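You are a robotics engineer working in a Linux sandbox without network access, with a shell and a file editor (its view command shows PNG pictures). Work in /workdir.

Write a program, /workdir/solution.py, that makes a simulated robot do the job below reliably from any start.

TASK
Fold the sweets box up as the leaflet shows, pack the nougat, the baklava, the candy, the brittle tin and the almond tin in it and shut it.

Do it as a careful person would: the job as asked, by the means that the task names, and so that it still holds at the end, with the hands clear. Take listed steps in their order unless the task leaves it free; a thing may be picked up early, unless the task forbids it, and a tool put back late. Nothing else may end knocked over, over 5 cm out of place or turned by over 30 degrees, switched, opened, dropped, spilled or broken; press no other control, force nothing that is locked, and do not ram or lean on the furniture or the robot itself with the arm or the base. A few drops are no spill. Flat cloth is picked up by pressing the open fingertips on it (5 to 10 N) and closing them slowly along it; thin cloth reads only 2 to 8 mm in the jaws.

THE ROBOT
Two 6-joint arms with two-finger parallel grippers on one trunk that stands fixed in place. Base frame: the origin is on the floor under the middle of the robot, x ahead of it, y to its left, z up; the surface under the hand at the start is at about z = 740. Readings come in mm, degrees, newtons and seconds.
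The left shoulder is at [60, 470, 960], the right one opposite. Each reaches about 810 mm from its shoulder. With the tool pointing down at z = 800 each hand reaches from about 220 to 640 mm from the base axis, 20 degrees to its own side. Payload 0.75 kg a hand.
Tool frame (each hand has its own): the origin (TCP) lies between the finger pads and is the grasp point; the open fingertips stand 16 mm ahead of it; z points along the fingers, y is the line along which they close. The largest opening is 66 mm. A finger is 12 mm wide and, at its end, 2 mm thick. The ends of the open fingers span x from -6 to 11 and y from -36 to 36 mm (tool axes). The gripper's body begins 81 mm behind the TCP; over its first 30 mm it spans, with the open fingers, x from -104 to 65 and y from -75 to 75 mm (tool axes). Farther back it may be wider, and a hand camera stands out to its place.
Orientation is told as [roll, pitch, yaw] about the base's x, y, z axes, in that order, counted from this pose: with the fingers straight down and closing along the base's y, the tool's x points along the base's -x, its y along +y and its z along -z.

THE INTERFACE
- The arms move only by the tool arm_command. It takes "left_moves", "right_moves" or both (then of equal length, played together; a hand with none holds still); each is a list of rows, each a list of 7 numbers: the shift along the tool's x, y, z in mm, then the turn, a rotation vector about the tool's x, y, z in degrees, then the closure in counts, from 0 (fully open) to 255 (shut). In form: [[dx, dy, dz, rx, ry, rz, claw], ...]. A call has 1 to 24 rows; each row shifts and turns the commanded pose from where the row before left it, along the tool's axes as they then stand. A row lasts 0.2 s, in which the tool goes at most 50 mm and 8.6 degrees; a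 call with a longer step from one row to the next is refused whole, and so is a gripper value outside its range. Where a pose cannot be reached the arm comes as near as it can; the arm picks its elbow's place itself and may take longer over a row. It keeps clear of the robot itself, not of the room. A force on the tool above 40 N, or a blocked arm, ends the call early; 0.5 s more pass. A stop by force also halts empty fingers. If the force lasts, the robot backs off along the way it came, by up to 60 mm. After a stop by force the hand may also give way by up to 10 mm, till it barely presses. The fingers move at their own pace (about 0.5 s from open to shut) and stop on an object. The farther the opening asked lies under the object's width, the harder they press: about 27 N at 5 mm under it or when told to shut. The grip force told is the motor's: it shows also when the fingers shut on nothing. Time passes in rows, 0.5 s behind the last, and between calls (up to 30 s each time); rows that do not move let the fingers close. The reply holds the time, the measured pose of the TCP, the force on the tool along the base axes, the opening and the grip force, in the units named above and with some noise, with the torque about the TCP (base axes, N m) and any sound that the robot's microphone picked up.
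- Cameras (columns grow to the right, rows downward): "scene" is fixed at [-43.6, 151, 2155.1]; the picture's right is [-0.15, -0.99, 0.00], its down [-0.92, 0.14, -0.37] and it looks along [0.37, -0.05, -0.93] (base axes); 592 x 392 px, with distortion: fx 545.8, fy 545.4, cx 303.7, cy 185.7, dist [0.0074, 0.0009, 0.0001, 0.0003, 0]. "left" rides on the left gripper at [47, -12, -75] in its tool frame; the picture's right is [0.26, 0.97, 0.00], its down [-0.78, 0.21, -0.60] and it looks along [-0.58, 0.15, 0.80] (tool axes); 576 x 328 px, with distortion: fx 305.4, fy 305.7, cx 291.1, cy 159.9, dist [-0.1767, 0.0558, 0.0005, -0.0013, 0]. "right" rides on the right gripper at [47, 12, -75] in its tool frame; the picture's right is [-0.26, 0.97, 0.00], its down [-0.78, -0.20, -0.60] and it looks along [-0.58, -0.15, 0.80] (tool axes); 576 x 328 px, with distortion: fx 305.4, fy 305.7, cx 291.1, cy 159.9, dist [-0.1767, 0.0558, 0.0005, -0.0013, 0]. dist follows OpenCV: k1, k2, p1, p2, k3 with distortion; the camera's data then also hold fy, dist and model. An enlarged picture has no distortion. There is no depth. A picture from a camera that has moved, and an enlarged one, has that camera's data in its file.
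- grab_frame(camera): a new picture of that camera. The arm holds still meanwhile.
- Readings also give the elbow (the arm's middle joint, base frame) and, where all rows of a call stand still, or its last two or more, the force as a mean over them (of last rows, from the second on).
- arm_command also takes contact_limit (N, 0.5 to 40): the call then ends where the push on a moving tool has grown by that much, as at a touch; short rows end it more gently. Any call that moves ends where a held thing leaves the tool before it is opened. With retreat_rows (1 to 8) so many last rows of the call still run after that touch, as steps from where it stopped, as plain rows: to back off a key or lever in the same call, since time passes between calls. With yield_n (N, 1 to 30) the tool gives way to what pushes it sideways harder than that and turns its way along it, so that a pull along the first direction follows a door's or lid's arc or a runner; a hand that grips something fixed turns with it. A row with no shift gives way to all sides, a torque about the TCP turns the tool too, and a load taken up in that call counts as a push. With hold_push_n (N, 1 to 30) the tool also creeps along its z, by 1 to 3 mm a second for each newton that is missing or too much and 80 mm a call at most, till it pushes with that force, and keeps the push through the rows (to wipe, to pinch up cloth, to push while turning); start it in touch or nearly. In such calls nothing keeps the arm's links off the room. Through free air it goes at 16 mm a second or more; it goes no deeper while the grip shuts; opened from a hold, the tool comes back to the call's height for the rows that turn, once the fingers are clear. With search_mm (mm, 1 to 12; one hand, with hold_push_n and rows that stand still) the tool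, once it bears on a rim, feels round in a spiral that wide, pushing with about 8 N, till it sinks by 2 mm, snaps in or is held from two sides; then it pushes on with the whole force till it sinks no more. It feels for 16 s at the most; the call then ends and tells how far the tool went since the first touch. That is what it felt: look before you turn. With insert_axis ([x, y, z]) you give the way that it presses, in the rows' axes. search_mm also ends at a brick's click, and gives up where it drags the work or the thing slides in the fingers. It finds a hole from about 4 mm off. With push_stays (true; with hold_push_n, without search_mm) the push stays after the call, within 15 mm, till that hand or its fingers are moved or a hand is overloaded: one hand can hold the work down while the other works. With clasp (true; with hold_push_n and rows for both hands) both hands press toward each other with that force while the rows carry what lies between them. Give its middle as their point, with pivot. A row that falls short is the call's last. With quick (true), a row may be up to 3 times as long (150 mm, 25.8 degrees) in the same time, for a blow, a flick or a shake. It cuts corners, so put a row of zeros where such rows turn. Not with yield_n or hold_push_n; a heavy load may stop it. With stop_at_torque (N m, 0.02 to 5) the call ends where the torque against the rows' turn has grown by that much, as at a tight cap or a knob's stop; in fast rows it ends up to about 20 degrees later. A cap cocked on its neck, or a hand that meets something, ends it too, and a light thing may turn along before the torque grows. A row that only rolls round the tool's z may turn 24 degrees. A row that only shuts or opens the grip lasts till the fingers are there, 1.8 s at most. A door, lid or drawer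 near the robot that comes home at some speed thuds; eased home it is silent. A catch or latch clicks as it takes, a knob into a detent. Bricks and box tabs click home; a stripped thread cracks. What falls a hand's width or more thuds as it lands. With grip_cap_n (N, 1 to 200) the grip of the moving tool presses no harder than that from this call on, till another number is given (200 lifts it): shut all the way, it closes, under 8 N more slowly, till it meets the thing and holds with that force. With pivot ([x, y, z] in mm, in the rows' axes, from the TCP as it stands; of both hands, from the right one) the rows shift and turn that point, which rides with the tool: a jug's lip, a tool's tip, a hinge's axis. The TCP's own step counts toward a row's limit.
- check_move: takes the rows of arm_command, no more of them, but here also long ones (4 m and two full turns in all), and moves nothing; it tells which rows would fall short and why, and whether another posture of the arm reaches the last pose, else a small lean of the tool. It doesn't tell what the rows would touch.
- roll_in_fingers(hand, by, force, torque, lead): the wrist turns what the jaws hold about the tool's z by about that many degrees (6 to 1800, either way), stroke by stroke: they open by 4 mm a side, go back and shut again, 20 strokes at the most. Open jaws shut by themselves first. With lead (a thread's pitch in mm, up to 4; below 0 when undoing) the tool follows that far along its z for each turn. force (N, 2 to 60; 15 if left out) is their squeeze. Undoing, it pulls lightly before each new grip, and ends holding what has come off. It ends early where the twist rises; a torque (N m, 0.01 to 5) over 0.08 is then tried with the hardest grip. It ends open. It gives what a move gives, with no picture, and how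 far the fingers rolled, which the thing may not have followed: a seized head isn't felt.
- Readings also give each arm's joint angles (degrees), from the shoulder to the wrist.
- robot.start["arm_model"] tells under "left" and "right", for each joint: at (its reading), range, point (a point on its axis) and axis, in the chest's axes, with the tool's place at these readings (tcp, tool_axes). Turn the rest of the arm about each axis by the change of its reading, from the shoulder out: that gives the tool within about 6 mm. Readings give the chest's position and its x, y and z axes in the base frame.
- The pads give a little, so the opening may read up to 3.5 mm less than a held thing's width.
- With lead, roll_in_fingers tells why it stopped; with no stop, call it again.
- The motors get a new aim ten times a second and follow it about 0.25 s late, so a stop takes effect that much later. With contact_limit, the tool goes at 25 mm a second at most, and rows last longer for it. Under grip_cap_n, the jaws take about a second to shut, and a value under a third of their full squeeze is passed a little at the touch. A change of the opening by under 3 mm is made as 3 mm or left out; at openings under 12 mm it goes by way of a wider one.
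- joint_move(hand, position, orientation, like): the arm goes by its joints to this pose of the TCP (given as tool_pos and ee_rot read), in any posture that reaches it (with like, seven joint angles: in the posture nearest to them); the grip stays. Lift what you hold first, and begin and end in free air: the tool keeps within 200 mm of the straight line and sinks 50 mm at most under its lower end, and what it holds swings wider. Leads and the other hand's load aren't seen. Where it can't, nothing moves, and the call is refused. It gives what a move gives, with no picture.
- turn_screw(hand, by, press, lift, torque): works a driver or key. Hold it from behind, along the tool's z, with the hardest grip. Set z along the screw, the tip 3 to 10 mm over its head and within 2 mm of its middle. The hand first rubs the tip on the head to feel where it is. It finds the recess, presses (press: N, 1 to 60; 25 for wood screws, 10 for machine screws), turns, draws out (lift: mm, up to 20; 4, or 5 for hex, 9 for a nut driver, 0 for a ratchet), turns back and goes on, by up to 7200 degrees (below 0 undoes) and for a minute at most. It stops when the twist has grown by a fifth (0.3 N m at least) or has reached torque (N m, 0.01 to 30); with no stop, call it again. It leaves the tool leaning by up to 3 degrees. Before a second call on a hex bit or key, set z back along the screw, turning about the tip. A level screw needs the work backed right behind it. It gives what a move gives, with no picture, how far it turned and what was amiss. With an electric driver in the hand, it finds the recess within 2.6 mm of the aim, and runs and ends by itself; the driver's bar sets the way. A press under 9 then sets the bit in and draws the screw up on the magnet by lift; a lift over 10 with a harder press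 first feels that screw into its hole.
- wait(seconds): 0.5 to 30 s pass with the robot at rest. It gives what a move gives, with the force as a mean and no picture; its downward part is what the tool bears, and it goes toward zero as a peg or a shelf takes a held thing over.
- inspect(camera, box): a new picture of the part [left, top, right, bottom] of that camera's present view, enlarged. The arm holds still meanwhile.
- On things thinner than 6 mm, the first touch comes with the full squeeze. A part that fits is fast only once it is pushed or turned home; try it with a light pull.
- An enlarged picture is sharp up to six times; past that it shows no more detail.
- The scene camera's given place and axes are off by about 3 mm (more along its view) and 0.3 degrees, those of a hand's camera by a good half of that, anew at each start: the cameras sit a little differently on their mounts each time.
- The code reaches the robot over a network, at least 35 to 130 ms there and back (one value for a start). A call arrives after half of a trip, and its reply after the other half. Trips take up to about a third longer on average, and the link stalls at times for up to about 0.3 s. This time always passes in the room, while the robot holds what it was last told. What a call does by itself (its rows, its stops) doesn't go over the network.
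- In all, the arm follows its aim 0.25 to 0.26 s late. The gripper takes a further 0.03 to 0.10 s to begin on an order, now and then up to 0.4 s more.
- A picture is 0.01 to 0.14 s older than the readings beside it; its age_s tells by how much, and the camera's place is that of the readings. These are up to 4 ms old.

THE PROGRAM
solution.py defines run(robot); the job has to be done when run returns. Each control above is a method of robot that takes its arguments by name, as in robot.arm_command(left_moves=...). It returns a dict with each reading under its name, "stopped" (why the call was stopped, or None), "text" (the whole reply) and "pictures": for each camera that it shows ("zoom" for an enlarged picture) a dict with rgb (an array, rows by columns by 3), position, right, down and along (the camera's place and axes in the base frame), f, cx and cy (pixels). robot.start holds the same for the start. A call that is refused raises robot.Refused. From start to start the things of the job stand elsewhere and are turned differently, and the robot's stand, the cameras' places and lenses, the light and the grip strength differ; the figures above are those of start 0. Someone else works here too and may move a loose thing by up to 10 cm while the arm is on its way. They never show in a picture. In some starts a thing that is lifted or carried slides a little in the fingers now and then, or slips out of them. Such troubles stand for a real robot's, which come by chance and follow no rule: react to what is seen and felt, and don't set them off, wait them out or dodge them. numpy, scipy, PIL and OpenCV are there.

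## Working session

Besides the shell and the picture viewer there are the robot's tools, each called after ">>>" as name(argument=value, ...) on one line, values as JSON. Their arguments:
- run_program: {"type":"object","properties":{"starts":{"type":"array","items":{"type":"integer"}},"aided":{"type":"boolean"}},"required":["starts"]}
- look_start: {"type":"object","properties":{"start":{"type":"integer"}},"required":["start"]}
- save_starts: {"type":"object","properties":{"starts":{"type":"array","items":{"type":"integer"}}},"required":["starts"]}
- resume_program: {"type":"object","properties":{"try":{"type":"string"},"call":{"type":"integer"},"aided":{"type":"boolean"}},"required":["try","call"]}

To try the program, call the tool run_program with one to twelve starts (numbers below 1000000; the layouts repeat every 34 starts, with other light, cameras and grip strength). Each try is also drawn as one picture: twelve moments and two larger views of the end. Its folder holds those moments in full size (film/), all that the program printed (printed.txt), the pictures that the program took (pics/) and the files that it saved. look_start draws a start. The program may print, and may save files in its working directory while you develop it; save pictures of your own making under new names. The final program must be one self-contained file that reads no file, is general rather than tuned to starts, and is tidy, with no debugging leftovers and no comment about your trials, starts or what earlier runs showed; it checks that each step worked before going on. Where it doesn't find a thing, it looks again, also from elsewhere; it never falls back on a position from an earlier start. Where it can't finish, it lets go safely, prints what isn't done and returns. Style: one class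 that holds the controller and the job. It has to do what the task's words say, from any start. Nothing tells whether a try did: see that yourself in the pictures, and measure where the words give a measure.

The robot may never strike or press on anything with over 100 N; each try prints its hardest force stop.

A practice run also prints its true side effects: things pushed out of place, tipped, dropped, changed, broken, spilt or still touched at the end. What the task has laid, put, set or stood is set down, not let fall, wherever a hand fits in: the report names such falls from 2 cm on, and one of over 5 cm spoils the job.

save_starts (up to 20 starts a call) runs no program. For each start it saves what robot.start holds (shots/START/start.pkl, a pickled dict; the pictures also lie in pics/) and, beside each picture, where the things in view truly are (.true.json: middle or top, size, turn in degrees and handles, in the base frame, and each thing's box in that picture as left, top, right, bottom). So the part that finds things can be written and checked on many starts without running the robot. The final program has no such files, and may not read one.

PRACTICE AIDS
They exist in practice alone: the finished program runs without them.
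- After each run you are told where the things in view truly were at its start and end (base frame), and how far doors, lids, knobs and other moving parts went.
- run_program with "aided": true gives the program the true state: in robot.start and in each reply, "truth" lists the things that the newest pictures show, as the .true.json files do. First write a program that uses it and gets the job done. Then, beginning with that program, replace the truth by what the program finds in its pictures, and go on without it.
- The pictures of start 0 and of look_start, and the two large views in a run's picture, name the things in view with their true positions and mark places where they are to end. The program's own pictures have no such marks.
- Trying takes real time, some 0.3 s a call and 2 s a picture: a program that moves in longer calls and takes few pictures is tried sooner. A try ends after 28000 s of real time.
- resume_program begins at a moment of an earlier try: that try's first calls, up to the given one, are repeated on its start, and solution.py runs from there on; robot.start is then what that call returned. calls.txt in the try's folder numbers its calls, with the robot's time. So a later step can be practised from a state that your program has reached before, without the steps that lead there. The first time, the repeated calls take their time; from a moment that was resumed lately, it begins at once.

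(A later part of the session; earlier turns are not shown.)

```bash
cd /workdir; cat dev/head.py dev/ctl.py
```

```text
"""Fold a mailer box from its flat blank, pack five sweets in it and shut it.

Lengths are in mm, angles in degrees, forces in N.  The box frame has its origin
on the table under the middle of the floor panel, with y toward the lid.
"""
import re
from collections import namedtuple
from contextlib import suppress
from functools import partial
from itertools import product

import cv2
import numpy as np
from scipy.ndimage import map_coordinates
from scipy.optimize import least_squares
from scipy.spatial.transform import Rotation

HANDS = ("left", "right")
SIDE = {"left": 1, "right": -1}
OTHER = {"left": "right", "right": "left"}
TABLE = 740.0
CARD = 3.0
UP = np.array([0.0, 0.0, 1.0])
GRID = np.arange(0.0, 1500.0, 5.0)
GROUND = np.stack(np.broadcast_arrays(GRID[:, None], GRID - 750, TABLE), -1)
COMPASS = np.array([wave(np.radians(np.arange(0, 360, 10))) for wave in (np.cos, np.sin)])

# The arms: links, joint senses and limits, servo stiffness, sag and friction.
SHOULDER = {h: np.array([60.0, 470.0 * SIDE[h], 960.0]) for h in HANDS}
SENSE = {"left": np.array([-1.0, 1, 1, -1, 1, -1]), "right": np.ones(6)}
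UPPER_ARM, FOREARM, WRIST = np.array([59.55, 0.0, 300.0]), 300.0, 199.7
FLANGE = np.array([[0.0, 0, 1], [0, 1, 0], [-1, 0, 0]])
DOWN = np.diag([-1.0, 1.0, -1.0])
JOINT_LOW = np.array([-170.0, -100, 14, -165, 10, -170])
JOINT_HIGH = np.array([170.0, 68, 170, 165, 122, 170])
TRUNK = (182.0, 837.0)
SERVO = np.radians([80.0, 250, 210, 55, 110, 35])
SAG = np.array([0.0, 0.21, 0.07, 1.5, 1.5, 4.0])
PLAY = np.array([0.28, 0.70, 0.52, 0.05, 0.10, 0.30])
TIP = np.array([3.0, 0.0, 16.0])
OPEN = 66.0
BITE = 13.0

# A hand as balls (x, y, distance behind the fingertips, radius); a finger's y counts from its inner face.
FINGER = np.array([(k * x, y, h, r) for x, y, h, r in (
    (2.5, 1.7, 3, 2.3), (4.5, 3.3, 10, 3), (6.5, 5.6, 20, 4), (8.5, 8.4, 32, 5.5), (11.5, 11.6, 46, 7.3),
    (14.5, 15.3, 62, 9.5), (13, 16.5, 78, 12)) for k in (1, -1)])
BODY = np.array([(x, y, 101, 15) for x in (-9, 14) for y in range(-63, 64, 21)] + [
    (50, 12, 95, 16), (30, 12, 100, 12), (-97, 0, 131, 33), (-60, 0, 127, 30), (-9, 0, 131, 32),
    (0, 0, 175, 44), (0, 0, 216, 46)], float)
LOAD = np.array([(x, y, 3, 16) for x in (-12, 12) for y in (-16, 16)], float)

# The blank: for each panel its parent, a point and the axis of its crease, and its outline.
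PANELS = {
    "floor": (None, None, None, [(84, -84), (84, 84), (-84, 84), (-84, -84)]),
    "front": ("floor", (0, -84), (-1, 0), [(85, -134), (85, -84), (-85, -84), (-85, -134)]),
    "rim": ("front", (0, -134), (-1, 0), [(81, -141), (81, -134), (-81, -134), (-81, -141)]),
    "inner": ("rim", (0, -141), (-1, 0), [
        (-78.2, -189.8), (-64, -189.8), (-61.8, -193), (-30.8, -193), (-28.3, -189.8), (28.3, -189.8),
        (30.8, -193), (61.8, -193), (64, -189.8), (78.2, -189.8), (80.7, -141), (-80.7, -141)]),
    "back": ("floor", (0, 84), (1, 0), [(84, 84), (84, 134.3), (-84, 134.3), (-84, 84)]),
    "lid": ("back", (0, 134.3), (1, 0), [(80.3, 134.3), (80.3, 292.5), (-80.3, 292.5), (-80.3, 134.3)]),
    "flap": ("lid", (0, 292.5), (1, 0), [(74.7, 292.5), (63, 334.2), (-63, 334.2), (-74.7, 292.5)]),
}
for _s in (1, -1):
    for _name, _parent, _point, _axis, _outline in (
            ("side", "floor", (84, 0), (0, -_s), [(84, -81.6), (134, -81.6), (134, 81.6), (84, 81.6)]),
            ("front ear", ("side", _s), (0, -81), (-1, 0),
             [(87.5, -141.3), (122, -141.3), (131.8, -121.5), (131.8, -81.6), (87.5, -81.6)]),
            ("back ear", ("side", _s), (0, 81), (1, 0),
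             [(87.5, 81.6), (131.8, 81.6), (131.8, 117.5), (122, 138), (87.5, 138)]),
            ("wing", "lid", (79.5, 0), (0, -_s), [
                (80.3, 141), (87.6, 142.3), (96.6, 148.3), (103.5, 156), (113.2, 170.3), (121.3, 187),
                (121.3, 269.5), (80.3, 286)])):
        PANELS[_name, _s] = (_parent, (_point[0] * _s, _point[1]), _axis, [(x * _s, y) for x, y in _outline][::_s])

FRONT_EARS = (("front ear", 1), ("front ear", -1))
LOCKED = {"front": 90.0, "rim": 80.0, "inner": 99.0, **dict.fromkeys(FRONT_EARS, 90.0)}
RIM = (0.0, -80.0, 53.5)

# How front wall, rim and inner wall share the turn as they are rolled over.
ROLL = np.array([(0, 0, 0), (0, 0, 18), (11, 8, 31), (24, 10, 36), (86, 10, 36), (90, 12, 40), (90, 13, 77),
                 (90, 18, 107), (90, 23, 123), (90, 58, 122), (90, 90, 122)], float)

# The sweets in the order of packing: their size, their place in the box (across it, and toward the left hand); then
# all their shades and those that only they have, each as lowest and highest hue, least saturation and least vividness.
Sweet = namedtuple("Sweet", "size round slot shades mark")
SWEETS = {
    "nougat": Sweet((55, 40, 20), False, (-48, 23.5), (78, 160, 0.14, 0.42), (92, 130, 0.2, 0.52)),
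    "baklava": Sweet((50, 42, 21), False, (0, 23.5), (-35, 8, 0.12, 0.42), (-20, 4, 0.15, 0.6)),
    "candy": Sweet((56, 36, 20), False, (46, 23.5), (32.5, 60, 0.25, 0.79), (37, 52, 0.31, 0.87)),
    "brittle tin": Sweet((50, 50, 20), True, (-31, -37.5), (4, 17, 0.3, 0.6), (5, 15, 0.44, 0.91)),
    "almond tin": Sweet((50, 50, 20), True, (31, -37.5), (180, 240, 0.12, 0.4), (198, 225, 0.2, 0.5)),
}
CARD_TINT = np.float32((1.0, 0.963, 0.895))

# One moment of a fold: where the hand is, how it pushes and with which finger, and how the card then stands.
Step = namedtuple("Step", "pose opening force finger folds")


class Failed(Exception):
    """A step of the job could not be done."""


def turn(axis, angle):
    """Rotation about the x, y or z axis (0, 1, 2)."""
    c, s = np.cos(np.radians(angle)), np.sin(np.radians(angle))
    i, j = (axis + 1) % 3, (axis + 2) % 3
    R = np.eye(3)
    R[i, i], R[i, j], R[j, i], R[j, j] = c, -s, s, c
    return R


def spin(vector):
    return cv2.Rodrigues(np.radians(np.asarray(vector, float)))[0]


def spin_of(R):
    return Rotation.from_matrix(R).as_rotvec(degrees=True)


def frame(R=None, p=(0, 0, 0)):
    M = np.eye(4)
    M[:3, :3], M[:3, 3] = np.eye(3) if R is None else R, p
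    return M


def inverse(M):
    return frame(M[:3, :3].T, -M[:3, :3].T @ M[:3, 3])


def carry(M, points):
    return np.asarray(points, float) @ M[:3, :3].T + M[:3, 3]


def blend(A, B, t):
    R = A[:3, :3] @ spin(t * spin_of(A[:3, :3].T @ B[:3, :3]))
    return frame(R, A[:3, 3] + t * (B[:3, 3] - A[:3, 3]))


def unit(v):
    return np.asarray(v, float) / np.linalg.norm(v)


def wrap(angle):
    return (angle + 180) % 360 - 180


def lean(heading, tilt, roll=0.0):
    """Fingers leaning by tilt from straight down toward heading, rolled about themselves."""
    return turn(2, heading) @ turn(1, -tilt) @ DOWN @ turn(2, roll)


def axes(z, y):
    """Orientation whose fingers point along z and close as nearly along y as they can."""
    z = unit(z)
    y = unit(y - z * np.dot(y, z))
    return np.c_[np.cross(y, z), y, z]


def sin(angle):
    return np.sin(np.radians(angle))


def cos(angle):
    return np.cos(np.radians(angle))


def title(panel):
    return panel if isinstance(panel, str) else f"{'right' if panel[1] > 0 else 'left'} {panel[0]}"


def on_table(place, height=0.0):
    return frame(turn(2, place[2]), (place[0], place[1], TABLE + height))


def arm_chain(hand, q):
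    """Pose of the TCP, and each joint's axis and a point on it."""
    q = q * SENSE[hand]
    R1 = turn(2, q[0])
    R2 = R1 @ turn(1, q[1])
    R3 = R2 @ turn(1, q[2] - 90)
    R5 = R3 @ turn(0, q[3]) @ turn(1, q[4])
    elbow = SHOULDER[hand] + R2 @ UPPER_ARM
    wrist = elbow + FOREARM * R3[:, 0]
    axes = np.array([UP, R1[:, 1], R1[:, 1], R3[:, 0], R5[:, 1], R5[:, 0]]) * SENSE[hand][:, None]
    points = np.array([SHOULDER[hand], SHOULDER[hand], elbow, wrist, wrist, wrist])
    return frame(R5 @ turn(0, q[5]) @ FLANGE, wrist + WRIST * R5[:, 0]), axes, points


def arm_angles(hand, M):
    """Joint angles that put the TCP at M; out of reach, the elbow comes out straight."""
    R = M[:3, :3] @ FLANGE.T
    w = M[:3, 3] - WRIST * R[:, 0] - SHOULDER[hand]
    upper, d = np.linalg.norm(UPPER_ARM), np.linalg.norm(w)
    crook = np.arctan2(UPPER_ARM[0], UPPER_ARM[2])
    at_shoulder = np.arccos(np.clip((upper ** 2 + d ** 2 - FOREARM ** 2) / (2 * upper * d), -1, 1))
    at_elbow = np.arccos(np.clip((upper ** 2 + FOREARM ** 2 - d ** 2) / (2 * upper * FOREARM), -1, 1))
    q = np.degrees([np.arctan2(w[1], w[0]), np.arccos(w[2] / d) - at_shoulder - crook, np.pi - at_elbow + crook])
    W = (turn(2, q[0]) @ turn(1, q[1] + q[2] - 90)).T @ R
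    wrist = [np.arctan2(W[1, 0], -W[2, 0]), np.arccos(np.clip(W[0, 0], -1, 1)), np.arctan2(W[0, 1], W[0, 2])]
    return np.r_[q, np.degrees(wrist)] * SENSE[hand]


def joint_loads(hand, q, force):
    """Torques (N m) at the joints from the arm's weight, and from a force (x, y, z[, aside]) at the fingertips."""
    M, axes, points = arm_chain(hand, q)
    shoulder, elbow, wrist = points[1:4]
    masses = ((0.8, 0.6 * elbow + 0.4 * shoulder, 2), (0.32, 0.65 * elbow + 0.35 * wrist, 3),
              (0.41, 0.15 * elbow + 0.85 * wrist, 4), (0.12, wrist + 45 * M[:3, 2], 5),
              (0.45, carry(M, (-8, 0, -95)), 6))
    weight = np.zeros(6)
    for mass, at, joints in masses:
        weight[:joints] += (np.cross(at - points, -9.81e-3 * mass * UP) * axes).sum(1)[:joints]
    at = carry(M, TIP + (0, sum(force[3:]), 0))
    return weight, (np.cross(at - points, force[:3]) * axes).sum(1) / 1000


def hand_balls(hand, M, opening, load=None):
    """Balls (centre, radius, distance behind the fingertips) that cover a hand at M, its load and its forearm."""
    finger = FINGER + (0, opening / 2, 0, 0)
    balls = np.r_[finger, finger * (1, -1, 1, 1), BODY * (1, -SIDE[hand], 1, 1), LOAD[:4 if load else 0]]
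    elbow, wrist = arm_chain(hand, arm_angles(hand, M @ frame(p=-TIP)))[2][2:4]
    arm = np.c_[np.linspace(wrist, elbow, 7)[1:], np.full((6, 2), (36, 300))]
    return np.r_[np.c_[carry(M, balls[:, :3] * (1, 1, -1)), balls[:, 3], balls[:, 2]], arm]


def room_between(a, b):
    """Least gap between two sets of balls; near the fingertips a gap counts for more."""
    gap = np.linalg.norm(a[:, None, :3] - b[:, :3], axis=2) - a[:, 3:4] - b[:, 3]
    return (gap * np.maximum(1, 70 / (np.maximum(a[:, 4:], b[:, 4]) + 20))).min()


def trunk_gap(balls):
    return (np.linalg.norm(np.maximum(balls[:, (0, 2)] - TRUNK, 0), axis=1) - balls[:, 3]).min(keepdims=True)


def panel_frames(folds):
    """For each panel, the map from the flat blank to the box frame."""
    frames = {}
    for name, (parent, point, axis, _) in PANELS.items():
        if parent is None:
            frames[name] = np.eye(4)
        else:
            R, p = spin(np.r_[axis, 0] * folds.get(name, 0.0)), np.r_[point, CARD / 2]
            frames[name] = frames[parent] @ frame(R, p - R @ p)
    return frames


def cut_edges(spacing):
    """Points along the blank's outer cut edges, as (panel, point, outward normal)."""
    shapes = [np.float32(panel[3]) for panel in PANELS.values()]
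    found = []
    for name, shape in zip(PANELS, shapes):
        for a, b in zip(shape, np.roll(shape, -1, 0)):
            length = np.linalg.norm(b - a)
            along, count = (b - a) / length, max(1, int(length / spacing))
            normal = np.array([along[1], -along[0]], float)
            for s in 2 + (np.arange(count) + 0.5) / count * (length - 4) if length > 8 else ():
                p = a + along * s
                if all(cv2.pointPolygonTest(other, tuple(p + 6 * normal), True) < -2 for other in shapes):
                    found.append((name, np.r_[p, CARD], np.r_[normal, 0]))
    return found


def project(picture, camera, points):
    """Pixels of points seen from the camera pose, and whether they fall inside the picture."""
    X = (np.asarray(points, float) - camera[:3, 3]) @ camera[:3, :3]
    depth = np.maximum(X[..., 2], 1e-3)
    x, y = X[..., 0] / depth, X[..., 1] / depth
    r2 = np.minimum(x * x + y * y, 4)
    k1, k2, p1, p2, k3 = picture.get("dist", np.zeros(5))
    gain = 1 + r2 * (k1 + r2 * (k2 + r2 * k3))
    u = (x * gain + 2 * p1 * x * y + p2 * (r2 + 2 * x * x)) * picture["f"] + picture["cx"]
    v = (y * gain + 2 * p2 * x * y + p1 * (r2 + 2 * y * y)) * picture.get("fy", picture["f"]) + picture["cy"]
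    rows, columns = picture["rgb"].shape[:2]
    return np.stack([u, v], -1), (X[..., 2] > 20) & (u > 2) & (u < columns - 3) & (v > 2) & (v < rows - 3)


def sample(image, pixels):
    return map_coordinates(image, [pixels[..., 1], pixels[..., 0]], order=1, mode="nearest")


def given_camera(picture):
    U, _, V = np.linalg.svd(np.c_[picture["right"], picture["down"], picture["along"]])
    return frame(U @ V, picture["position"])



def sweet_corners(name):
    """Points on the edges of a sweet's top and bottom."""
    sweet = SWEETS[name]
    ring = COMPASS.T if sweet.round else np.array(list(product((1, -1), repeat=2)))
    return np.vstack([np.c_[ring / 2, np.full(len(ring), z)] for z in (0, 1)]) * sweet.size


def outline_points(spacing):
    """Points round every panel of the flat blank: the panel's number, the point and the outward normal."""
    found = []
    for number, panel in enumerate(PANELS.values()):
        shape = np.array(panel[3], float)
        for a, b in zip(shape, np.roll(shape, -1, 0)):
            count, along = int(np.linalg.norm(b - a) / spacing + 0.3), unit(b - a)
            found += [(number, *(a + (b - a) * (k + 0.5) / count), 0, along[1], -along[0], 0) for k in range(count)]
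    found = np.array(found)
    return found[:, 0].astype(int), found[:, 1:4], found[:, 4:]


def panel_chart():
    """The flat blank as a chart of panel numbers, two cells to the mm, with its origin at cell 400, 400."""
    chart = np.full((1100, 800), -1, np.int32)
    for number, panel in enumerate(PANELS.values()):
        cv2.fillPoly(chart, [np.int32(np.round(np.array(panel[3]) * 2 + 400))], number)
    return chart


OWNER, POINTS, NORMALS = outline_points(7)
CHART = panel_chart()
FACE = np.argwhere(CHART[::10, ::10] >= 0) * 10
CUT = CHART[tuple(np.int32((POINTS + 1.2 * NORMALS) * 2 + 400.5).T[1::-1])] < 0


def frames_at(place, folds):
    return on_table(place) @ np.array(list(panel_frames(folds).values()))


def placed(frames, index, points):
    """Where points of the outline lie in the base frame."""
    return np.einsum("nij,nj->ni", frames[OWNER[index], :3, :3], points) + frames[OWNER[index], :3, 3]


def first_hit(frames, eye, targets):
    """How far behind each target the ray from the eye first meets a panel, and which panel that is."""
    R, rays = frames[:, :3, :3], targets - eye
    origin, way = np.einsum("pji,pj->pi", R, eye - frames[:, :3, 3])[:, None], rays @ R
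    t = (CARD / 2 - origin[..., 2]) / (way[..., 2] + 1e-9)
    cell = np.clip((origin[..., :2] + t[..., None] * way[..., :2]) * 2 + 400.5, 0, (799, 1099)).astype(int)
    t[(CHART[cell[..., 1], cell[..., 0]] != np.arange(len(R))[:, None]) | (t < 0)] = np.inf
    return (t.min(0) - 1) * np.linalg.norm(rays, axis=1), t.argmin(0)
< truncated lines 340-546 >
...:3, :3] @ DOWN).as_euler("xyz", degrees=True)
            self.call("joint_move", hand=hand, position=M[:3, 3].tolist(), orientation=angles.tolist(),
                      like=self.reply[hand + "_joint angles"])
            self.command[hand], self.goal[hand] = M, self.pose(hand)
        self.adrift = False

    def lookout(self, hand, aside=False):
        """Where a hand waits with its camera on the box: near the trunk, or out at its side."""
        target = np.clip(carry(self.box(), (0, 45, 0)), (400, -60, 0), (430, 60, np.inf))
        if aside:
            return self.viewpoint(hand, target, 490, lean(-112 * SIDE[hand], 22), 0.05)
        return self.viewpoint(hand, target, 440, lean(-70 * SIDE[hand], 6), -0.09)

    def step_aside(self):
        """Take both hands out to their sides."""
        paths = {h: self.swing(h, self.lookout(h, True), OPEN, 150) for h in HANDS}
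        self.follow(**{h: path + path[-1:] for h, path in paths.items()})

    def spread_arms(self):
        self.follow(**{h: self.swing(h, frame(lean(-45 * SIDE[h], 0), (320, 370 * SIDE[h], 960)), OPEN, 0)
                       for h in HANDS})

    def withdraw(self):
        """Let go of whatever the hands touch and draw them back."""
        for hand in sorted(HANDS, key=lambda h: np.linalg.norm(self.push[h])):
            for _ in range(3):
                M = self.pose(hand)
                if M[2, 3] > TABLE + 150 and not self.push[hand].any():
                    break
                try:
                    self.goal[hand], self.push[hand] = M, np.zeros(3)
                    self.move(hand, opening=min(OPEN, self.width(hand) + 30), grip=200, rest=2)
                    self.move(hand, M @ frame(p=(0, 0, -30)), self.back_off(M, 75), step=12)
                    break
                except Failed:
                    continue

    def stand_by(self):
        """Bring both hands to their lookouts."""
        routes = {h: self.route(h, self.lookout(h), OPEN)[0] for h in HANDS}
        for hand in sorted(HANDS, key=lambda h: -routes[h]):
            if np.linalg.norm((inverse(self.lookout(hand)) @ self.goal[hand] - np.eye(4)) * (90, 90, 90, 1)) > 25:
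                self.travel(hand, self.back_off(self.lookout(hand), 10), self.opening(hand))
                self.move(hand, self.lookout(hand), opening=OPEN, grip=200, rest=1)
        if self.adrift:
            self.anchor()

    # ------------------------------------------------------------------ the cameras

    def view_of(self, name, picture):
        """A picture with the motor angles under which it was taken."""
        view = dict(picture, name=name, rgb=np.asarray(picture["rgb"]), given=given_camera(picture))
        if name in HANDS:
            view["q"] = arm_angles(name, view["given"] @ inverse(self.mount[name]))
        colour = cv2.GaussianBlur(view["rgb"].astype(np.float32), (0, 0), 0.7)
        view["red"], view["blue"] = colour[..., 0], colour[..., 2]
        return view

    def look(self, name, box=None):
        if box is None:
            return self.view_of(name, self.call("grab_frame", camera=name)["pictures"][name])
        return self.view_of(name, self.call("inspect", camera=name, box=box)["pictures"]["zoom"])

    def camera(self, view, errors=None):
        """True pose of the camera of a view."""
        name = view["name"]
        errors = self.errors[name] if errors is None else errors
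        seat = view["given"] if name == "scene" else self.tcp_at(name, view["q"], errors) @ self.mount[name]
        return seat @ frame(spin(errors[-3:]), errors[-6:-3])

    def box(self):
        return on_table(self.place)

    @staticmethod
    def card_and_table(view):
        """How much each pixel looks like pale card, and like the brown table."""
        ratio = view["blue"] / (view["red"] + 1)
        return (np.clip((ratio - 0.58) * 8, 0, 1) * np.clip((view["red"] - 60) / 40, 0, 1),
                np.clip((0.68 - ratio) * 8, 0, 1) * np.clip((view["red"] - 30) / 25, 0, 1))

    def flat_edges(self):
        B = self.box()
        return carry(B, [e[1] for e in self.edges]), np.array([e[2] for e in self.edges]) @ B[:3, :3].T

    def find_rim(self, view, camera, points, normals, reach):
        """Where card meets table near the projected points: which were found, their pixels and normals."""
        pixels, seen = project(view, camera, points)
        tangent = project(view, camera, points + np.cross(normals, UP))[0] - pixels
        across = tangent[:, ::-1] * [-1, 1] / (np.linalg.norm(tangent, axis=1, keepdims=True) + 1e-9)
        across *= np.sign((across * (project(view, camera, points + normals)[0] - pixels)).sum(1))[:, None]
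        offsets = np.arange(-reach - 3, reach + 3.1, 0.5)
        line = pixels[:, None] + offsets[:, None] * across[:, None]
        blue, red = sample(view["blue"], line), sample(view["red"], line)
        drop = blue[:, 4:-8] - blue[:, 8:-4]
        likely = (red[:, 12:] > 35) & (blue[:, 12:] < 0.72 * red[:, 12:]) & (blue[:, :-12] > 0.66 * red[:, :-12])
        i, k = np.arange(len(points)), (drop * likely)[:, 1:-1].argmax(1) + 1
        a, b, c = drop[i, k - 1], drop[i, k], drop[i, k + 1]
        offset = offsets[6:-6][k] + 0.5 * np.clip(0.5 * (a - c) / np.minimum(a - 2 * b + c, -1e-3), -1, 1)
        found = seen & likely[i, k] & (b > 0.15 * blue[i, k])
        return found, (pixels + offset[:, None] * across)[found], across[found]

    def match_blank(self, view, spread):
        """Pixels of the flat blank's rim in a view whose camera may be turned by up to spread degrees."""
        points, normals = self.flat_edges()
        camera = self.camera(view)
        card, table = (cv2.GaussianBlur(m, (0, 0), 2) for m in self.card_and_table(view))
        pivot, grid = camera @ frame(p=(0, 0, 60)), np.linspace(-spread, spread, 2 * int(spread) + 1)

        def score(C):
            (inner, seen), (outer, _) = project(view, C, points - 4 * normals), project(view, C, points + 4 * normals)
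            return (sample(card, inner) * sample(table, outer) * seen).sum()

        camera = max((pivot @ frame(spin((a, b, c))) @ inverse(pivot) @ camera
                      for a in grid for b in grid for c in grid[::2]), key=score)
        for reach in (12, 8, 5, 3, 3):
            found, pixels, across = self.find_rim(view, camera, points, normals, reach)
            if found.sum() < 25:
                return None

            def misfit(x):
                at = project(view, camera @ frame(spin(x[3:]), x[:3]), points[found])[0]
                return np.r_[((at - pixels) * across).sum(1), x[:3] / 30, x[3:] / 5]

            fit = least_squares(misfit, np.zeros(6), loss="cauchy", f_scale=reach / 6)
            camera = camera @ frame(spin(fit.x[3:]), fit.x[:3])
        close = abs(fit.fun[:-6]) < 1.2
        if close.sum() < max(25, 0.6 * len(close)):
            return None
        return view, np.flatnonzero(found)[close], pixels[close], across[close]

    def adjust(self, matches):
        """Fit the blank's place and the errors of arms and cameras to matched views; tells the worst one's miss."""
        arm = np.r_[1.0, 0.7, 0.7, 3, 1, 2.5, 3, 3, 3, 0.5, 0.5, 0.2, 1, 1, 2.5, 0.2, 0.2, 0.2]
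        scale = np.r_[arm, arm, 3, 3, 5, 0.3, 0.3, 0.3, 300, 300, 300]
        place, rim = self.place.copy(), np.array([e[1] for e in self.edges])

        def unpack(x):
            x = x * scale
            return {"left": x[:18], "right": x[18:36], "scene": x[36:42]}, place + x[42:]

        def misfit(x):
            errors, at = unpack(x)
            parts = [x]
            for view, index, pixels, across in matches:
                seen = project(view, self.camera(view, errors[view["name"]]), carry(on_table(at), rim[index]))[0]
                parts.append(((seen - pixels) * across).sum(1) / 1.5)
            return np.concatenate(parts)

        start = np.r_[self.errors["left"], self.errors["right"], self.errors["scene"], 0, 0, 0] / scale
        fit = least_squares(misfit, start, x_scale="jac", max_nfev=15)
        self.errors, self.place = unpack(fit.x)
        parts = np.split(fit.fun, np.cumsum([len(start)] + [len(match[1]) for match in matches]))[1:-1]
        return 1.5 * max(np.sqrt(np.mean(part ** 2)) for part in parts)

    def search_blank(self, views):
        """The blank's place from views of the table: the best match of its rim and its face."""
        cell = 4.0
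        xs, ys = np.arange(-150, 1000, cell), np.arange(-600, 600, cell)
        ground = np.stack([*np.meshgrid(xs, ys, indexing="ij"), np.full((len(xs), len(ys)), TABLE + CARD)], -1)
        card, table = np.zeros((2,) + ground.shape[:2], np.float32)
        for view in views:
            pixels, seen = project(view, self.camera(view), ground)
            weight = seen * (1.0 if view["name"] == "scene" else 0.35)
            for total, mask in zip((card, table), self.card_and_table(view)):
                total += sample(mask, pixels) * weight
        rim = np.array([e[1][:2] + 8 * e[2][:2] for e in self.edges])
        best, half = (-np.inf, None), 90
        for yaw in range(-180, 180, 3):
            R = turn(2, yaw)[:2, :2]
            face, ring = np.zeros((2, 2 * half + 1, 2 * half + 1), np.float32)
            for panel in PANELS.values():
                cv2.fillPoly(face, [np.int32(np.round(np.array(panel[3]) @ R.T / cell + half))[:, ::-1]], 1.0)
            for i, j in np.int32(np.round(rim @ R.T / cell + half)):
                cv2.circle(ring, (int(j), int(i)), 2, 1.0, -1)
            ring *= 1 - face
            score = (cv2.matchTemplate(card - 1.5 * table, face / face.sum(), cv2.TM_CCORR)
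                     + cv2.matchTemplate(table - 0.5 * card, ring / ring.sum(), cv2.TM_CCORR))
            i, j = np.unravel_index(score.argmax(), score.shape)
            best = max(best, (score[i, j], (xs[i + half], ys[j + half], yaw)))
        return np.array(best[1], float)

    def viewpoint(self, hand, target, distance, R, aside=0.0):
        """Pose of the fingertips with orientation R from which the camera faces target."""
        mount = self.mount[hand]
        at = target - R @ mount[:3, :3] @ unit((aside * SIDE[hand], -0.1, 1)) * distance
        return frame(R, at - R @ (mount[:3, 3] - TIP))

    def survey_poses(self, hand, count=6):
        """Poses that see much of the blank's rim and differ widely in every joint."""
        points, _ = self.flat_edges()
        picture = self.lenses[hand]
        free = cv2.erode(np.uint8(self.finger_mask(hand) == 0), np.ones((9, 9), np.uint8)).astype(np.float32)
        random, options = np.random.default_rng(0), []
        for _ in range(1500):
            R = lean(-60 * SIDE[hand] + random.uniform(-90, 90), random.uniform(0, 35), random.uniform(-180, 180))
            target = carry(self.box(), (random.uniform(-100, 100), random.uniform(-150, 280), 0))
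            M = self.viewpoint(hand, target, random.uniform(220, 340), R)
            x, y, z = M[:3, 3]
            if z < TABLE + 75 or not 290 < x < 500 or y * SIDE[hand] < -60 or self.margin(hand, M) < 12:
                continue
            pixels, seen = project(picture, M @ frame(p=-TIP) @ self.mount[hand], points)
            options.append(((sample(free, pixels) * seen).sum(), self.solve(hand, M), M))
        options = sorted(options, key=lambda o: -o[0])[:max(count, len(options) // 2)]
        chosen, scale = options[:1], np.array([15, 12, 20, 20, 20, 110])
        while len(chosen) < min(count, len(options)):
            chosen.append(max(options, key=lambda o: o[0] * min(np.linalg.norm((o[1] - c[1]) / scale) for c in chosen)))
        return [c[2] for c in sorted(chosen, key=lambda c: -c[1][5])]

    def finger_mask(self, hand):
        """Where the open fingers stand in a hand's picture."""
        return np.uint8(np.asarray(self.lenses[hand]["rgb"]).max(2) < 70)

    def survey(self, views):
        """Find the blank and learn from views of it how arms and cameras truly stand; tells whether all agree."""
        self.errors = {name: np.zeros_like(errors) for name, errors in self.errors.items()}
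        matches, miss = [], np.inf
        for hand in (None, *HANDS):
            for M in self.survey_poses(hand) if hand else ():
                path = self.swing(hand, M, OPEN, 75)
                self.follow(**{hand: path + path[-1:] * 2})
                views.append(self.look(hand))
                match = self.match_blank(views[-1], 6 if sum(m[0]["name"] == hand for m in matches) < 2 else 2)
                if match:
                    matches.append(match)
                    self.adjust(matches)
            self.spread_arms()
            views.append(self.look("scene"))
            if not hand:
                self.place = self.search_blank(views)
            matches += filter(None, [self.match_blank(views[-1], 0)])
            miss = self.adjust(matches) if matches else miss
        print("calibrated", "".join(m[0]["name"][0] for m in matches), round(miss, 2), self.place)  #dev
        return miss < 1.3 and all(sum(m[0]["name"] == hand for m in matches) > 3 for hand in HANDS)

    def calibrate(self):
        """Get to know the arms, the cameras, the table and where the blank and the sweets lie."""
        views = [self.view_of(name, picture) for name, picture in self.lenses.items()]
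        self.anchor()
        for _ in range(3):
            if self.survey(views):
                break
            self.stand_by()
            views = [self.look(hand) for hand in HANDS]
        else:
            raise Failed("the blank cannot be made out")
        self.measure_table(views)
        self.balance(views)
        views = [self.prepare(view) for view in views]
        for name in reversed(SWEETS):
            self.search(name, views)

    def measure_table(self, views):
        """Map the bare table top, and find its near edge and how far it is clear beyond the blank."""
        bare = np.zeros(GROUND.shape[:2], np.uint8)
        for view in views:
            pixels, seen = project(view, self.camera(view), GROUND)
            bare |= seen & (sample(self.card_and_table(view)[1], pixels) > 0.8)
        for panel in PANELS.values():
            outline = carry(self.box(), np.c_[panel[3], np.zeros(len(panel[3]))])[:, :2] + (0, 750)
            cv2.fillPoly(bare, [np.int32(outline[:, ::-1] / GRID[1] + 0.5)], 2)
        self.bare = cv2.morphologyEx(np.uint8(bare > 0), cv2.MORPH_CLOSE, np.ones((3, 3), np.uint8))
        beside = abs(GRID - 750) < 450
        top = ((bare == 1)[:, beside].sum(1) / (bare != 2)[:, beside].sum(1)) > 0.4
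        clear = self.bare[:, abs(GRID - 740) < 200].mean(1) > 0.95
        middle = int(self.place[0] / GRID[1])
        self.near_edge = min(GRID[np.flatnonzero(~top[:middle])[-1] + 1], self.place[0] - 120)
        self.far_edge = max(GRID[middle + np.flatnonzero(~clear[middle:])[0]] - 5, self.place[0] + 140, 610)
        print("table", self.near_edge, self.far_edge); cv2.imwrite('bare.png', bare[::-1, ::-1] * 120)  #dev
```

```bash
cd /workdir; sed -n 1,215p dev/ctl.py
```

```text
class BoxFolder:
    """The controller of both arms and the job that it does."""

    def __init__(self, robot):
        self.robot = robot
        self.reply = robot.start
        self.command = {h: self.read_pose(h) for h in HANDS}
        self.claw = {h: 0 for h in HANDS}
        self.mount = {h: inverse(self.read_pose(h)) @ given_camera(robot.start["pictures"][h]) for h in HANDS}
        self.lenses = robot.start["pictures"]
        self.errors = {"left": np.zeros(18), "right": np.zeros(18), "scene": np.zeros(6)}
        self.bias = {h: np.zeros(6) for h in HANDS}
        self.goal = {h: self.pose(h) for h in HANDS}
        self.push = {h: np.zeros(3) for h in HANDS}
        self.adrift, self.heard = True, ""
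        self.troubles, self.random = 0, np.random.default_rng(0)
        self.place = np.zeros(3)
        self.folds = {name: 0.0 for name in PANELS}
        self.sweets, self.views = {}, []
        self.white = dict.fromkeys(self.lenses, (190.0, 183.0, 170.0))
        self.near_edge, self.far_edge = 320.0, 612.0
        self.edges = cut_edges(5)

    # ------------------------------------------------------------------ the arms

    def call(self, control, **arguments):
        reply = getattr(self.robot, control)(**arguments)
        if "left_tool_pos" in reply:
            self.reply = reply
        self.heard += str(reply.get("heard") or "")
        return reply

    def read_pose(self, hand):
        R = Rotation.from_euler("xyz", self.reply[hand + "_ee_rot"], degrees=True).as_matrix()
        return frame(R @ DOWN, self.reply[hand + "_tool_pos"])

    def motors(self, hand):
        return arm_angles(hand, self.read_pose(hand))

    def stand(self, hand, errors):
        """How the arm's foot truly stands against its drawing."""
        R = spin(errors[9:12])
        return frame(R, SHOULDER[hand] - R @ SHOULDER[hand] + errors[6:9])

    def tcp_at(self, hand, q, errors):
        return self.stand(hand, errors) @ arm_chain(hand, q + errors[:6])[0]

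    def pose(self, hand):
        """True pose of the point between the fingertips."""
        return self.tcp_at(hand, self.motors(hand), self.errors[hand]) @ frame(p=TIP)

    def solve(self, hand, M):
        """Motor angles that truly put the point between the fingertips at M."""
        errors = self.errors[hand]
        return arm_angles(hand, inverse(self.stand(hand, errors)) @ M @ frame(p=-TIP)) - errors[:6]

    def margin(self, hand, M):
        """Degrees that the nearest joint has left to its limit at M."""
        q = self.solve(hand, M)
        return min((q - JOINT_LOW).min(), (JOINT_HIGH - q).min())

    def aim_for(self, hand, q, sense, force):
        """Commanded pose under which the soft joints come to q while the fingertips push with force."""
        weight, load = joint_loads(hand, q, force)
        return arm_chain(hand, q - SAG * weight + PLAY * sense + load / SERVO + self.bias[hand])[0]

    def rows_along(self, hand, path):
        """Rows for a path of (true pose, opening, force), with sag and friction made up for."""
        command, rows = self.command[hand], []
        q_before = self.solve(hand, self.goal[hand]) if np.any(path[0][2]) else self.motors(hand)
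        sense = np.zeros(6)
        for M, opening, force in path:
            q = self.solve(hand, M)
            step = q - q_before
            if (q < JOINT_LOW - 4).any() or (q > JOINT_HIGH + 2).any() or abs(step).max() > 90:
                raise Failed(f"the {hand} hand cannot reach where it has to go")
            sense = np.where(abs(step) > 1e-6, np.clip(step / 0.05, -1, 1), sense)
            target = self.aim_for(hand, q, sense, force)
            D = inverse(command) @ target
            shift, rotation = D[:3, 3], spin_of(D[:3, :3])
            part = min(1.0, 49.5 / (np.linalg.norm(shift) + 1e-9), 8.55 / (np.linalg.norm(rotation) + 1e-9))
            rows.append([*(part * shift).tolist(), *(part * rotation).tolist(), round(255 * (1 - opening / OPEN))])
            command, q_before = command @ frame(spin(part * rotation), part * shift), q
        return rows

    def follow(self, grip=None, **paths):
        """Play the hands' paths together; a stop because the card gave way between the fingers is passed over."""
        length = max(map(len, paths.values()))
        paths = {h: path + path[-1:] * (length - len(path)) for h, path in paths.items()}
        rows = {h: self.rows_along(h, path) for h, path in paths.items()}
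        for first in range(0, length, 24):
            part = {h: rows[h][first:first + 24] for h in rows}
            reply = self.call("arm_command", **{h + "_moves": part[h] for h in part},
                              **({"grip_cap_n": grip} if grip else {}))
            self.claw.update({h: part[h][-1][6] for h in part})
            if reply["stopped"] or "out of reach" in reply["text"]:
                staying = {h: [(self.goal[h], self.opening(h), self.push[h])] * 2 for h in HANDS}
                self.adrift = True
                for h in HANDS if "now the measured one" in reply["text"] else part:
                    self.command[h] = self.aim_for(h, self.motors(h), np.zeros(6), (0, 0, 0))
                    self.goal[h], self.push[h] = self.pose(h), np.zeros(3)
                slip = re.search(r"row (\d+).*left the tool", reply["stopped"] or "")
                if not slip:
                    raise Failed(reply["stopped"] or "a pose is out of reach")
                print('  resumed', self.ncall)  #dev
                done = min(first + int(slip[1]), length - 1)
                return self.follow(**{**staying, **{h: path[done:] for h, path in paths.items()}})
            for h in part:
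                for row in part[h]:
                    self.command[h] = self.command[h] @ frame(spin(row[3:6]), row[:3])
        for h, path in paths.items():
            self.goal[h], self.push[h] = path[-1][0], np.array(path[-1][2], float)

    def width(self, hand):
        return self.reply[hand + "_gripper_width"]

    def opening(self, hand):
        return OPEN * (1 - self.claw[hand] / 255)

    def line(self, hand, poses, step=20.0, opening=None, force=(0, 0, 0), start=None):
        """A path through the poses in straight pieces, in rows of at most step mm."""
        path, A = [], self.goal[hand] if start is None else start
        opening = self.opening(hand) if opening is None else opening
        for B in poses:
            D = inverse(A) @ B
            count = int(max(np.linalg.norm(D[:3, 3]) / step, np.linalg.norm(spin_of(D[:3, :3])) / min(7, step))) + 1
            path += [(blend(A, B, (i + 1) / count), opening, force) for i in range(count)]
            A = B
        return path

    def move(self, hand, *poses, rest=0, grip=None, **how):
        path = self.line(hand, poses or [self.goal[hand]], **how)
        self.follow(grip, **{hand: path + path[-1:] * rest})

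    def settle(self, hand, within=1.0, tries=3):
        """Work off what friction has left of the error, in free air."""
        for _ in range(tries):
            if np.linalg.norm(self.pose(hand)[:3, 3] - self.goal[hand][:3, 3]) < within:
                return
            miss = self.solve(hand, self.goal[hand]) - self.motors(hand)
            self.follow(**{hand: [(self.goal[hand], self.opening(hand), (0, 0, 0))]})
            left = self.solve(hand, self.goal[hand]) - self.motors(hand)
            self.bias[hand] += np.clip(0.7 * left, -0.3, 0.3) * (abs(miss) > 0.03)

    def swing(self, hand, M, opening, height, start=None):
        """A path to M by the joints, with the fingertips at a height over the table except at its two ends."""
        A, path, floor = self.goal[hand] if start is None else start, [], TABLE + height
        ends = [frame(p=UP * max(0, floor - X[2, 3])) @ X for X in (A, M)]
        q0, q1 = (self.solve(hand, X) for X in ends)
        poses = []
        for t in np.linspace(0, 1, 61):
            X = self.tcp_at(hand, q0 + t * (q1 - q0), self.errors[hand]) @ frame(p=TIP)
            poses.append(frame(p=UP * max(0, floor - X[2, 3])) @ X)
        poses = [A] + poses + [M]
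        steps = [inverse(X) @ Y for X, Y in zip(poses, poses[1:])]
        cost = np.r_[0, np.cumsum([1e-6 + max(np.linalg.norm(D[:3, 3]) / 36, np.linalg.norm(spin_of(D[:3, :3])) / 7.5)
                                   for D in steps])]
        for s in np.linspace(0, cost[-1], int(cost[-1]) + 2)[1:]:
            i = min(np.searchsorted(cost, s) - 1, len(steps) - 1)
            X = blend(poses[i], poses[i + 1], (s - cost[i]) / (cost[i + 1] - cost[i]))
            path.append((X, opening, (0, 0, 0)))
        return path

    def ways(self, hand, M, opening, lowest):
        """Paths to M: straight swings at rising heights, then detours by an upright pose nearer the trunk."""
        for height in range(lowest, 320, 45):
            yield self.swing(hand, M, opening, height)
        q0, q1 = self.solve(hand, self.goal[hand]), self.solve(hand, M)
        for height, x, t in product((240, 170, 290), (420, 340), (1, 0.5, 0)):
            X = arm_chain(hand, q0 + t * (q1 - q0))[0]
            via = frame(axes(-UP, X[:3, 1]), (x, X[1, 3], TABLE + height))
            yield (self.swing(hand, via, opening, height if t == 1 else lowest)
                   + self.swing(hand, M, opening, height if t == 0 else lowest, via))

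    def route(self, hand, M, opening, lowest=90, load=None):
        """The first way to M that clears the box and the other hand, with the room that it leaves."""
        things, other = self.standing(self.folds) + self.lying(load), self.balls(OTHER[hand])
        best, enough = (-np.inf, None), 16
        for path in self.ways(hand, M, opening, lowest):
            if min(self.margin(hand, X) for X, _, _ in path) < -2:
                continue
            balls = [hand_balls(hand, X, max(opening, self.width(hand)), load) for X, _, _ in path[:-1] or path]
            room = min(min(self.room(b, things), room_between(b, other) - 10) for b in balls)
            if room > best[0] + 2:
                best = (room, path)
            enough -= 0.5
            if best[0] > enough:
                break
        return best if best[1] else (0, self.swing(hand, M, opening, 20))

    def travel(self, hand, M, opening, **how):
        room, path = self.route(hand, M, opening, **how)
        if room < 5: print('tight route', hand, round(room, 1))  #dev
        self.follow(**{hand: path})

    def balls(self, hand):
        return hand_balls(hand, self.pose(hand), self.width(hand))

    def back_off(self, M, distance):
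        return frame(p=distance * unit(UP - M[:3, 2])) @ M

    def anchor(self):
        """Make the commanded poses known by small moves to poses given outright."""
        for hand in HANDS:
            M = frame(p=10 * UP) @ self.read_pose(hand)
            angles = Rotation.from_matrix(M[:3, :3] @ DOWN).as_euler("xyz", degrees=True)
            self.call("joint_move", hand=hand, position=M[:3, 3].tolist(), orientation=angles.tolist(),
                      like=self.reply[hand + "_joint angles"])
            self.command[hand], self.goal[hand] = M, self.pose(hand)
        self.adrift = False

    def lookout(self, hand, aside=False):
        """Where a hand waits with its camera on the box: near the trunk, or out at its side."""
        target = np.clip(carry(self.box(), (0, 45, 0)), (400, -60, 0), (430, 60, np.inf))
        if aside:
```

```bash
cd /workdir; cat dev/see.py
```

```text
    # ------------------------------------------------------------------ watching the box

    def close_up(self, name, points):
        """An enlarged picture of the part of a camera's view that holds the points."""
        picture = self.lenses[name]
        if name == "scene":
            camera = given_camera(picture)
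        else:
            camera = self.pose(name) @ frame(p=-TIP) @ self.mount[name]
        size = np.array(picture["rgb"].shape[1::-1], float)
        pixels = np.clip(project(picture, camera, points)[0], 0, size)
        half = size / 2 * np.clip(((np.ptp(pixels, axis=0) + 24) / size).max(), 1 / 5, 0.98)
        middle = np.clip((pixels.min(0) + pixels.max(0)) / 2, half, size - half)
        return self.look(name, np.r_[middle - half, middle + half].astype(int).tolist())

    def corners(self, folds):
        return np.vstack([carry(self.box() @ F, np.c_[PANELS[name][3], np.zeros(len(PANELS[name][3]))])
                          for name, F in panel_frames(folds).items()])

    def balance(self, views):
        """Learn from views of the flat blank what colour the card has in each camera."""
        face = carry(self.box(), [(x, y, CARD) for x in range(-60, 61, 20) for y in range(-180, 321, 20)])
        for name in self.white:
            colours = np.vstack([view["rgb"][tuple(np.int32(pixels[seen]).T[::-1])] for view in views
                                 if view["name"] == name for pixels, seen in [project(view, self.camera(view), face)]])
            colours = colours[(colours[:, 2] > 0.7 * colours[:, 0]) & (colours[:, 0] > 100)]
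            if len(colours) > 20:
                self.white[name] = np.percentile(colours, 60, axis=0)

    def prepare(self, view):
        """Add to a view its camera, its colours against those of the card, and where fingers hide the scene."""
        colour = cv2.GaussianBlur(view["rgb"].astype(np.float32), (0, 0), 0.6) + 1
        view["camera"] = self.camera(view)
        colour /= self.white[view["name"]]
        red, green, blue = np.moveaxis(colour, 2, 0)
        dark = np.uint8((colour.max(2) < 0.36) & (blue > 0.8 * red))
        hidden = cv2.dilate(cv2.erode(dark, np.ones((6, 6), np.uint8)), np.ones((13, 13), np.uint8))
        card = np.clip(np.minimum(green / red - 0.77, 1.2 - green / red) / 0.1, 0, 1)
        view.update(tone=colour @ np.float32((0.1, 0.4, 0.5)), card=card * np.clip((green - 0.12) / 0.15, 0, 1),
                    clear=1.0 - hidden, hsv=cv2.cvtColor(colour * CARD_TINT, cv2.COLOR_RGB2HSV))
        return view

    @staticmethod
    def shown(view, frames):
        """The edges that a view should show: their points on the blank, pixels, directions off the card, weights."""
        eye, R = view["camera"][:3, 3], frames[OWNER, :3, :3]
        side = np.sign(((eye - frames[:, :3, 3]) * frames[:, :3, 2]).sum(1))[:, None]
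        faces, lift = frames[:, :3, 2] * side, UP * CARD / 2 * side[OWNER]
        points = placed(frames, slice(None), POINTS + UP * CARD / 2)
        ray = (points - eye) / np.linalg.norm(points - eye, axis=1, keepdims=True)
        out = np.einsum("nij,nj->ni", R, NORMALS)
        along = np.cross(R[:, :, 2], out)
        aside = np.cross(along, ray) * -side[OWNER]
        aside /= np.linalg.norm(aside, axis=1, keepdims=True)
        behind, panel = first_hit(frames, eye, points + 3.5 * aside)
        steep, cut_face = -(faces[OWNER] * ray).sum(1), CUT * np.clip(-3 * (faces[OWNER] * aside).sum(1) - 0.6, 0, 1)
        flush = ((faces[panel] * faces[OWNER]).sum(1) > 0.9) & (behind * steep < 6)
        bare, over_card = np.isinf(behind), np.isfinite(behind) & (behind > 3) & ~flush
        weight = np.r_[(bare + 0.7 * over_card) * np.clip(8 * steep - 0.4, 0, 1), 0.7 * over_card * cut_face]
        keep = np.flatnonzero(weight > 0)
        index, sense = keep % len(OWNER), np.where(keep < len(OWNER), 1, -1)[:, None]
        local = POINTS[index] + UP * CARD / 2 + lift[index] * sense
        points = placed(frames, index, local)
        (pixels, ahead), (seen, _) = project(view, view["camera"], np.stack([points, points + along[index]]))
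        across = (ahead - pixels)[:, ::-1] * (-1, 1) * side[OWNER[index]] * sense
        length = np.linalg.norm(across, axis=1) + 1e-9
        return [part[seen] for part in (index, local, pixels, across / length[:, None], weight[keep] * length)]

    @staticmethod
    def edginess(view, pixels, across, span):
        """How sharply card ends at the pixels, and whether they are in plain sight."""
        def read(key, steps):
            at = np.float32(pixels + steps * span * across).reshape(-1, len(across), 2)
            return cv2.remap(view[key], at, None, cv2.INTER_LINEAR, borderMode=cv2.BORDER_REPLICATE)

        far_in, inner, outer, far_out = (read("tone", k) for k in (-3, -1, 1, 3))
        drop = inner - outer
        slope = np.minimum(abs(far_in - inner), abs(outer - far_out))
        strength = (np.maximum(drop, -0.5 * drop) - slope) / (0.4 + 0.6 * np.maximum(inner, outer))
        return np.maximum(strength, 0) * read("card", -1.5), read("clear", 0)

    def likeness(self, views, folds):
        """For each panel, how well it explains the views at these angles, and how much of it they should show."""
        frames, total = frames_at(self.place, folds), np.zeros((2, len(PANELS)))
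        for view in views:
            index, _, pixels, across, weight = self.shown(view, frames)
            if len(index):
                strength, clear = (part[0] for part in self.edginess(view, pixels, across, 1.5))
                total += [np.bincount(OWNER[index], weight * clear * k, len(PANELS)) for k in (np.tanh(strength / 0.2), 1)]
        return total

    def shift_box(self, views, reach, step, turns):
        """Search round the box's place for where its edges fit best."""
        grid, best = np.arange(-reach, reach + 0.1, step), (-np.inf, None)
        shifts = np.array([(x, y, 0) for x, y in product(grid, grid)])
        for angle in turns:
            place, score = self.place + (0, 0, angle), -np.linalg.norm(shifts, axis=1) / 20
            frames = frames_at(place, self.folds)
            for view in views:
                index, local, _, across, weight = (part[::2] for part in self.shown(view, frames))
                if len(index):
                    pixels, seen = project(view, view["camera"], placed(frames, index, local) + shifts[:, None])
                    strength, clear = self.edginess(view, pixels, across, max(1.5, 0.55 * step))
                    score = score + (weight * clear * seen * (np.tanh(strength / 0.3) - 0.2)).sum(1)
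            best = max(best, (score.max(), place + shifts[score.argmax()]), key=lambda b: b[0])
        self.place = best[1]

    def try_angles(self, views, options):
        """Take the best of the options, each a change to the angles of some panels."""
        def merit(option):
            found, expected = self.likeness(views, {**self.folds, **option}).sum(1)
            return found - 0.35 * expected - min(12, sum(abs(a - self.folds[n]) for n, a in option.items()) / 2)

        self.folds.update(max([{}] + options, key=merit))

    def locked(self):
        return self.folds["front"] > 84 and self.folds["rim"] + self.folds["inner"] > 165

    def loose(self):
        """The panels whose angles are open: all but those that the locked front wall holds."""
        return [name for name in list(PANELS)[1:] if name == "front" or not (name in LOCKED and self.locked())]

    def refine(self, views, reach):
        """Fit place and angles to the edges within reach pixels."""
        names = [name for name in self.loose() if self.folds[name] or self.folds[PANELS[name][0]]]
        offsets, matches = np.arange(-reach, reach + 0.1, 0.5), []
        for view in views:
            index, local, pixels, across, weight = self.shown(view, frames_at(self.place, self.folds))
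            if len(index):
                strength, clear = self.edginess(view, pixels + offsets[:, None, None] * across, across, 1.0)
                likely = strength * np.exp(-(offsets / reach) ** 2 / 2)[:, None]
                i, k = np.arange(len(index)), likely[1:-1].argmax(0) + 1
                a, b, c = strength[k - 1, i], strength[k, i], strength[k + 1, i]
                at = offsets[k] + 0.5 * np.clip(0.5 * (a - c) / np.minimum(a - 2 * b + c, -1e-4), -1, 1)
                weight *= clear.min(0) * np.clip((b - 0.04) / 0.2, 0, 1) * (b >= np.maximum(a, c))
                matches.append((view, index, local, pixels + at[:, None] * across, across, np.sqrt(weight)))
        start = np.r_[self.place, [self.folds[name] for name in names], np.zeros(3 * len(matches))]
        scale = np.r_[10, 10, 5, np.full(len(names), 1.0), np.tile((0.04, 0.04, 0.1), len(matches))]

        def misfit(x):
            parts, frames = [(x - start) / scale], frames_at(x[:3], {**self.folds, **dict(zip(names, x[3:]))})
            for match, (*tilt, bloom) in zip(matches, x[3 + len(names):].reshape(-1, 3)):
                view, index, local, pixels, across, weight = match
                seen = project(view, view["camera"] @ frame(spin((*tilt, 0))), placed(frames, index, local))[0]
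                miss = ((seen - pixels) * across).sum(1) + bloom
                parts.append(weight * miss / (1 + (3 * miss / reach) ** 2) ** 0.35)
            return np.concatenate(parts)

        x = least_squares(misfit, start, x_scale=scale, max_nfev=6).x
        self.place, self.folds = x[:3], {**self.folds, **dict(zip(names, x[3:]))}

    def options(self, name):
        """The angles at which a panel, with those that hang on it, may be found."""
        if name == "front":
            return [{"front": a, "rim": b / 8, "inner": b} for a in range(0, 96, 4) for b in range(0, 130, 4)]
        if name == "back":
            return [{"back": a, "lid": b - a} for a in range(0, 100, 4) for b in np.arange(a - 9, a + 100, 1.5)]
        if name[0] == "side" and self.folds["front ear", name[1]] < 15:
            return [{name: a, ("front ear", name[1]): b, ("back ear", name[1]): b}
                    for a in range(0, 112, 2) for b in (0, -12, -24)]
        if name == "inner" and self.folds["front"] > 20:
            return [{"rim": a, "inner": b} for a in range(0, 96, 8) for b in range(0, 140, 4)]
        return [{name: a} for a in range(-64 * ("ear" in name[0]), 126, 2)]

    def track(self, views, moved):
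        """Bring place and angles up to date with the views; tells the share of the outline that fits."""
        self.shift_box(views, 6, 1.5, np.arange(-2, 2.1, 0.5))
        for name in set(moved) & set(self.loose()):
            self.try_angles(views, self.options(name))
        for reach in (5, 3):
            self.refine(views, reach)
        for number, name in enumerate(PANELS):
            found, expected = self.likeness(views, self.folds)[:, number]
            if name in self.loose() and name != "rim" and found < 0.55 * expected - 5:
                self.try_angles(views, self.options(name) if name != "lid" else self.options("back"))
        for reach in (4, 2.5):
            self.refine(views, reach)
        found, expected = self.likeness(views, self.folds).sum(1)
        return found / (expected + 1)

    def observe(self, moved=()):
        """Look at the box from four sides, and bring its place, its angles and the sweets' places up to date."""
        before, packed = self.place, [name for name, place in self.sweets.items() if self.in_box(place)]
        for enough in (0.42, 0.36, 0.3):
            points, views = np.r_[self.corners(self.folds), self.corners({})], []
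            for go in (self.stand_by, self.step_aside):
                go()
                views += [self.prepare(self.close_up(hand, points)) for hand in HANDS]
            self.views = views  #dev
            if self.locate(views, moved, enough):
                break
            moved = self.loose()
        else:
            raise Failed("the box cannot be made out")
        for name, last in self.sweets.items():
            place, miss = self.sight(views, name, 140)
            if miss < 1.9 and np.linalg.norm((place - last)[:2]) > 20:
                self.sweets[name] = place
            elif name in packed:
                self.sweets[name] = self.carried(last, before, self.place)

    def locate(self, views, moved, enough):
        """Find the box near its last place or else farther off; tells whether enough of its outline fits."""
        place, folds = self.place, self.folds
        best = (enough, place, folds)
        for reach, step, turns, doubt in ((15, 2.5, range(-5, 6), 0), (130, 6, range(-44, 45, 4), 0.07)):
            if best[0] < 0.5:
                self.place, self.folds = place, dict(folds)
                self.shift_box(views, reach, step, turns)
                share = self.track(views, moved) - doubt
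                print(f'  share {share:.2f}')  #dev
                best = max(best, (share, self.place, self.folds), key=lambda b: b[0])
        share, self.place, self.folds = best
        return share > enough
```

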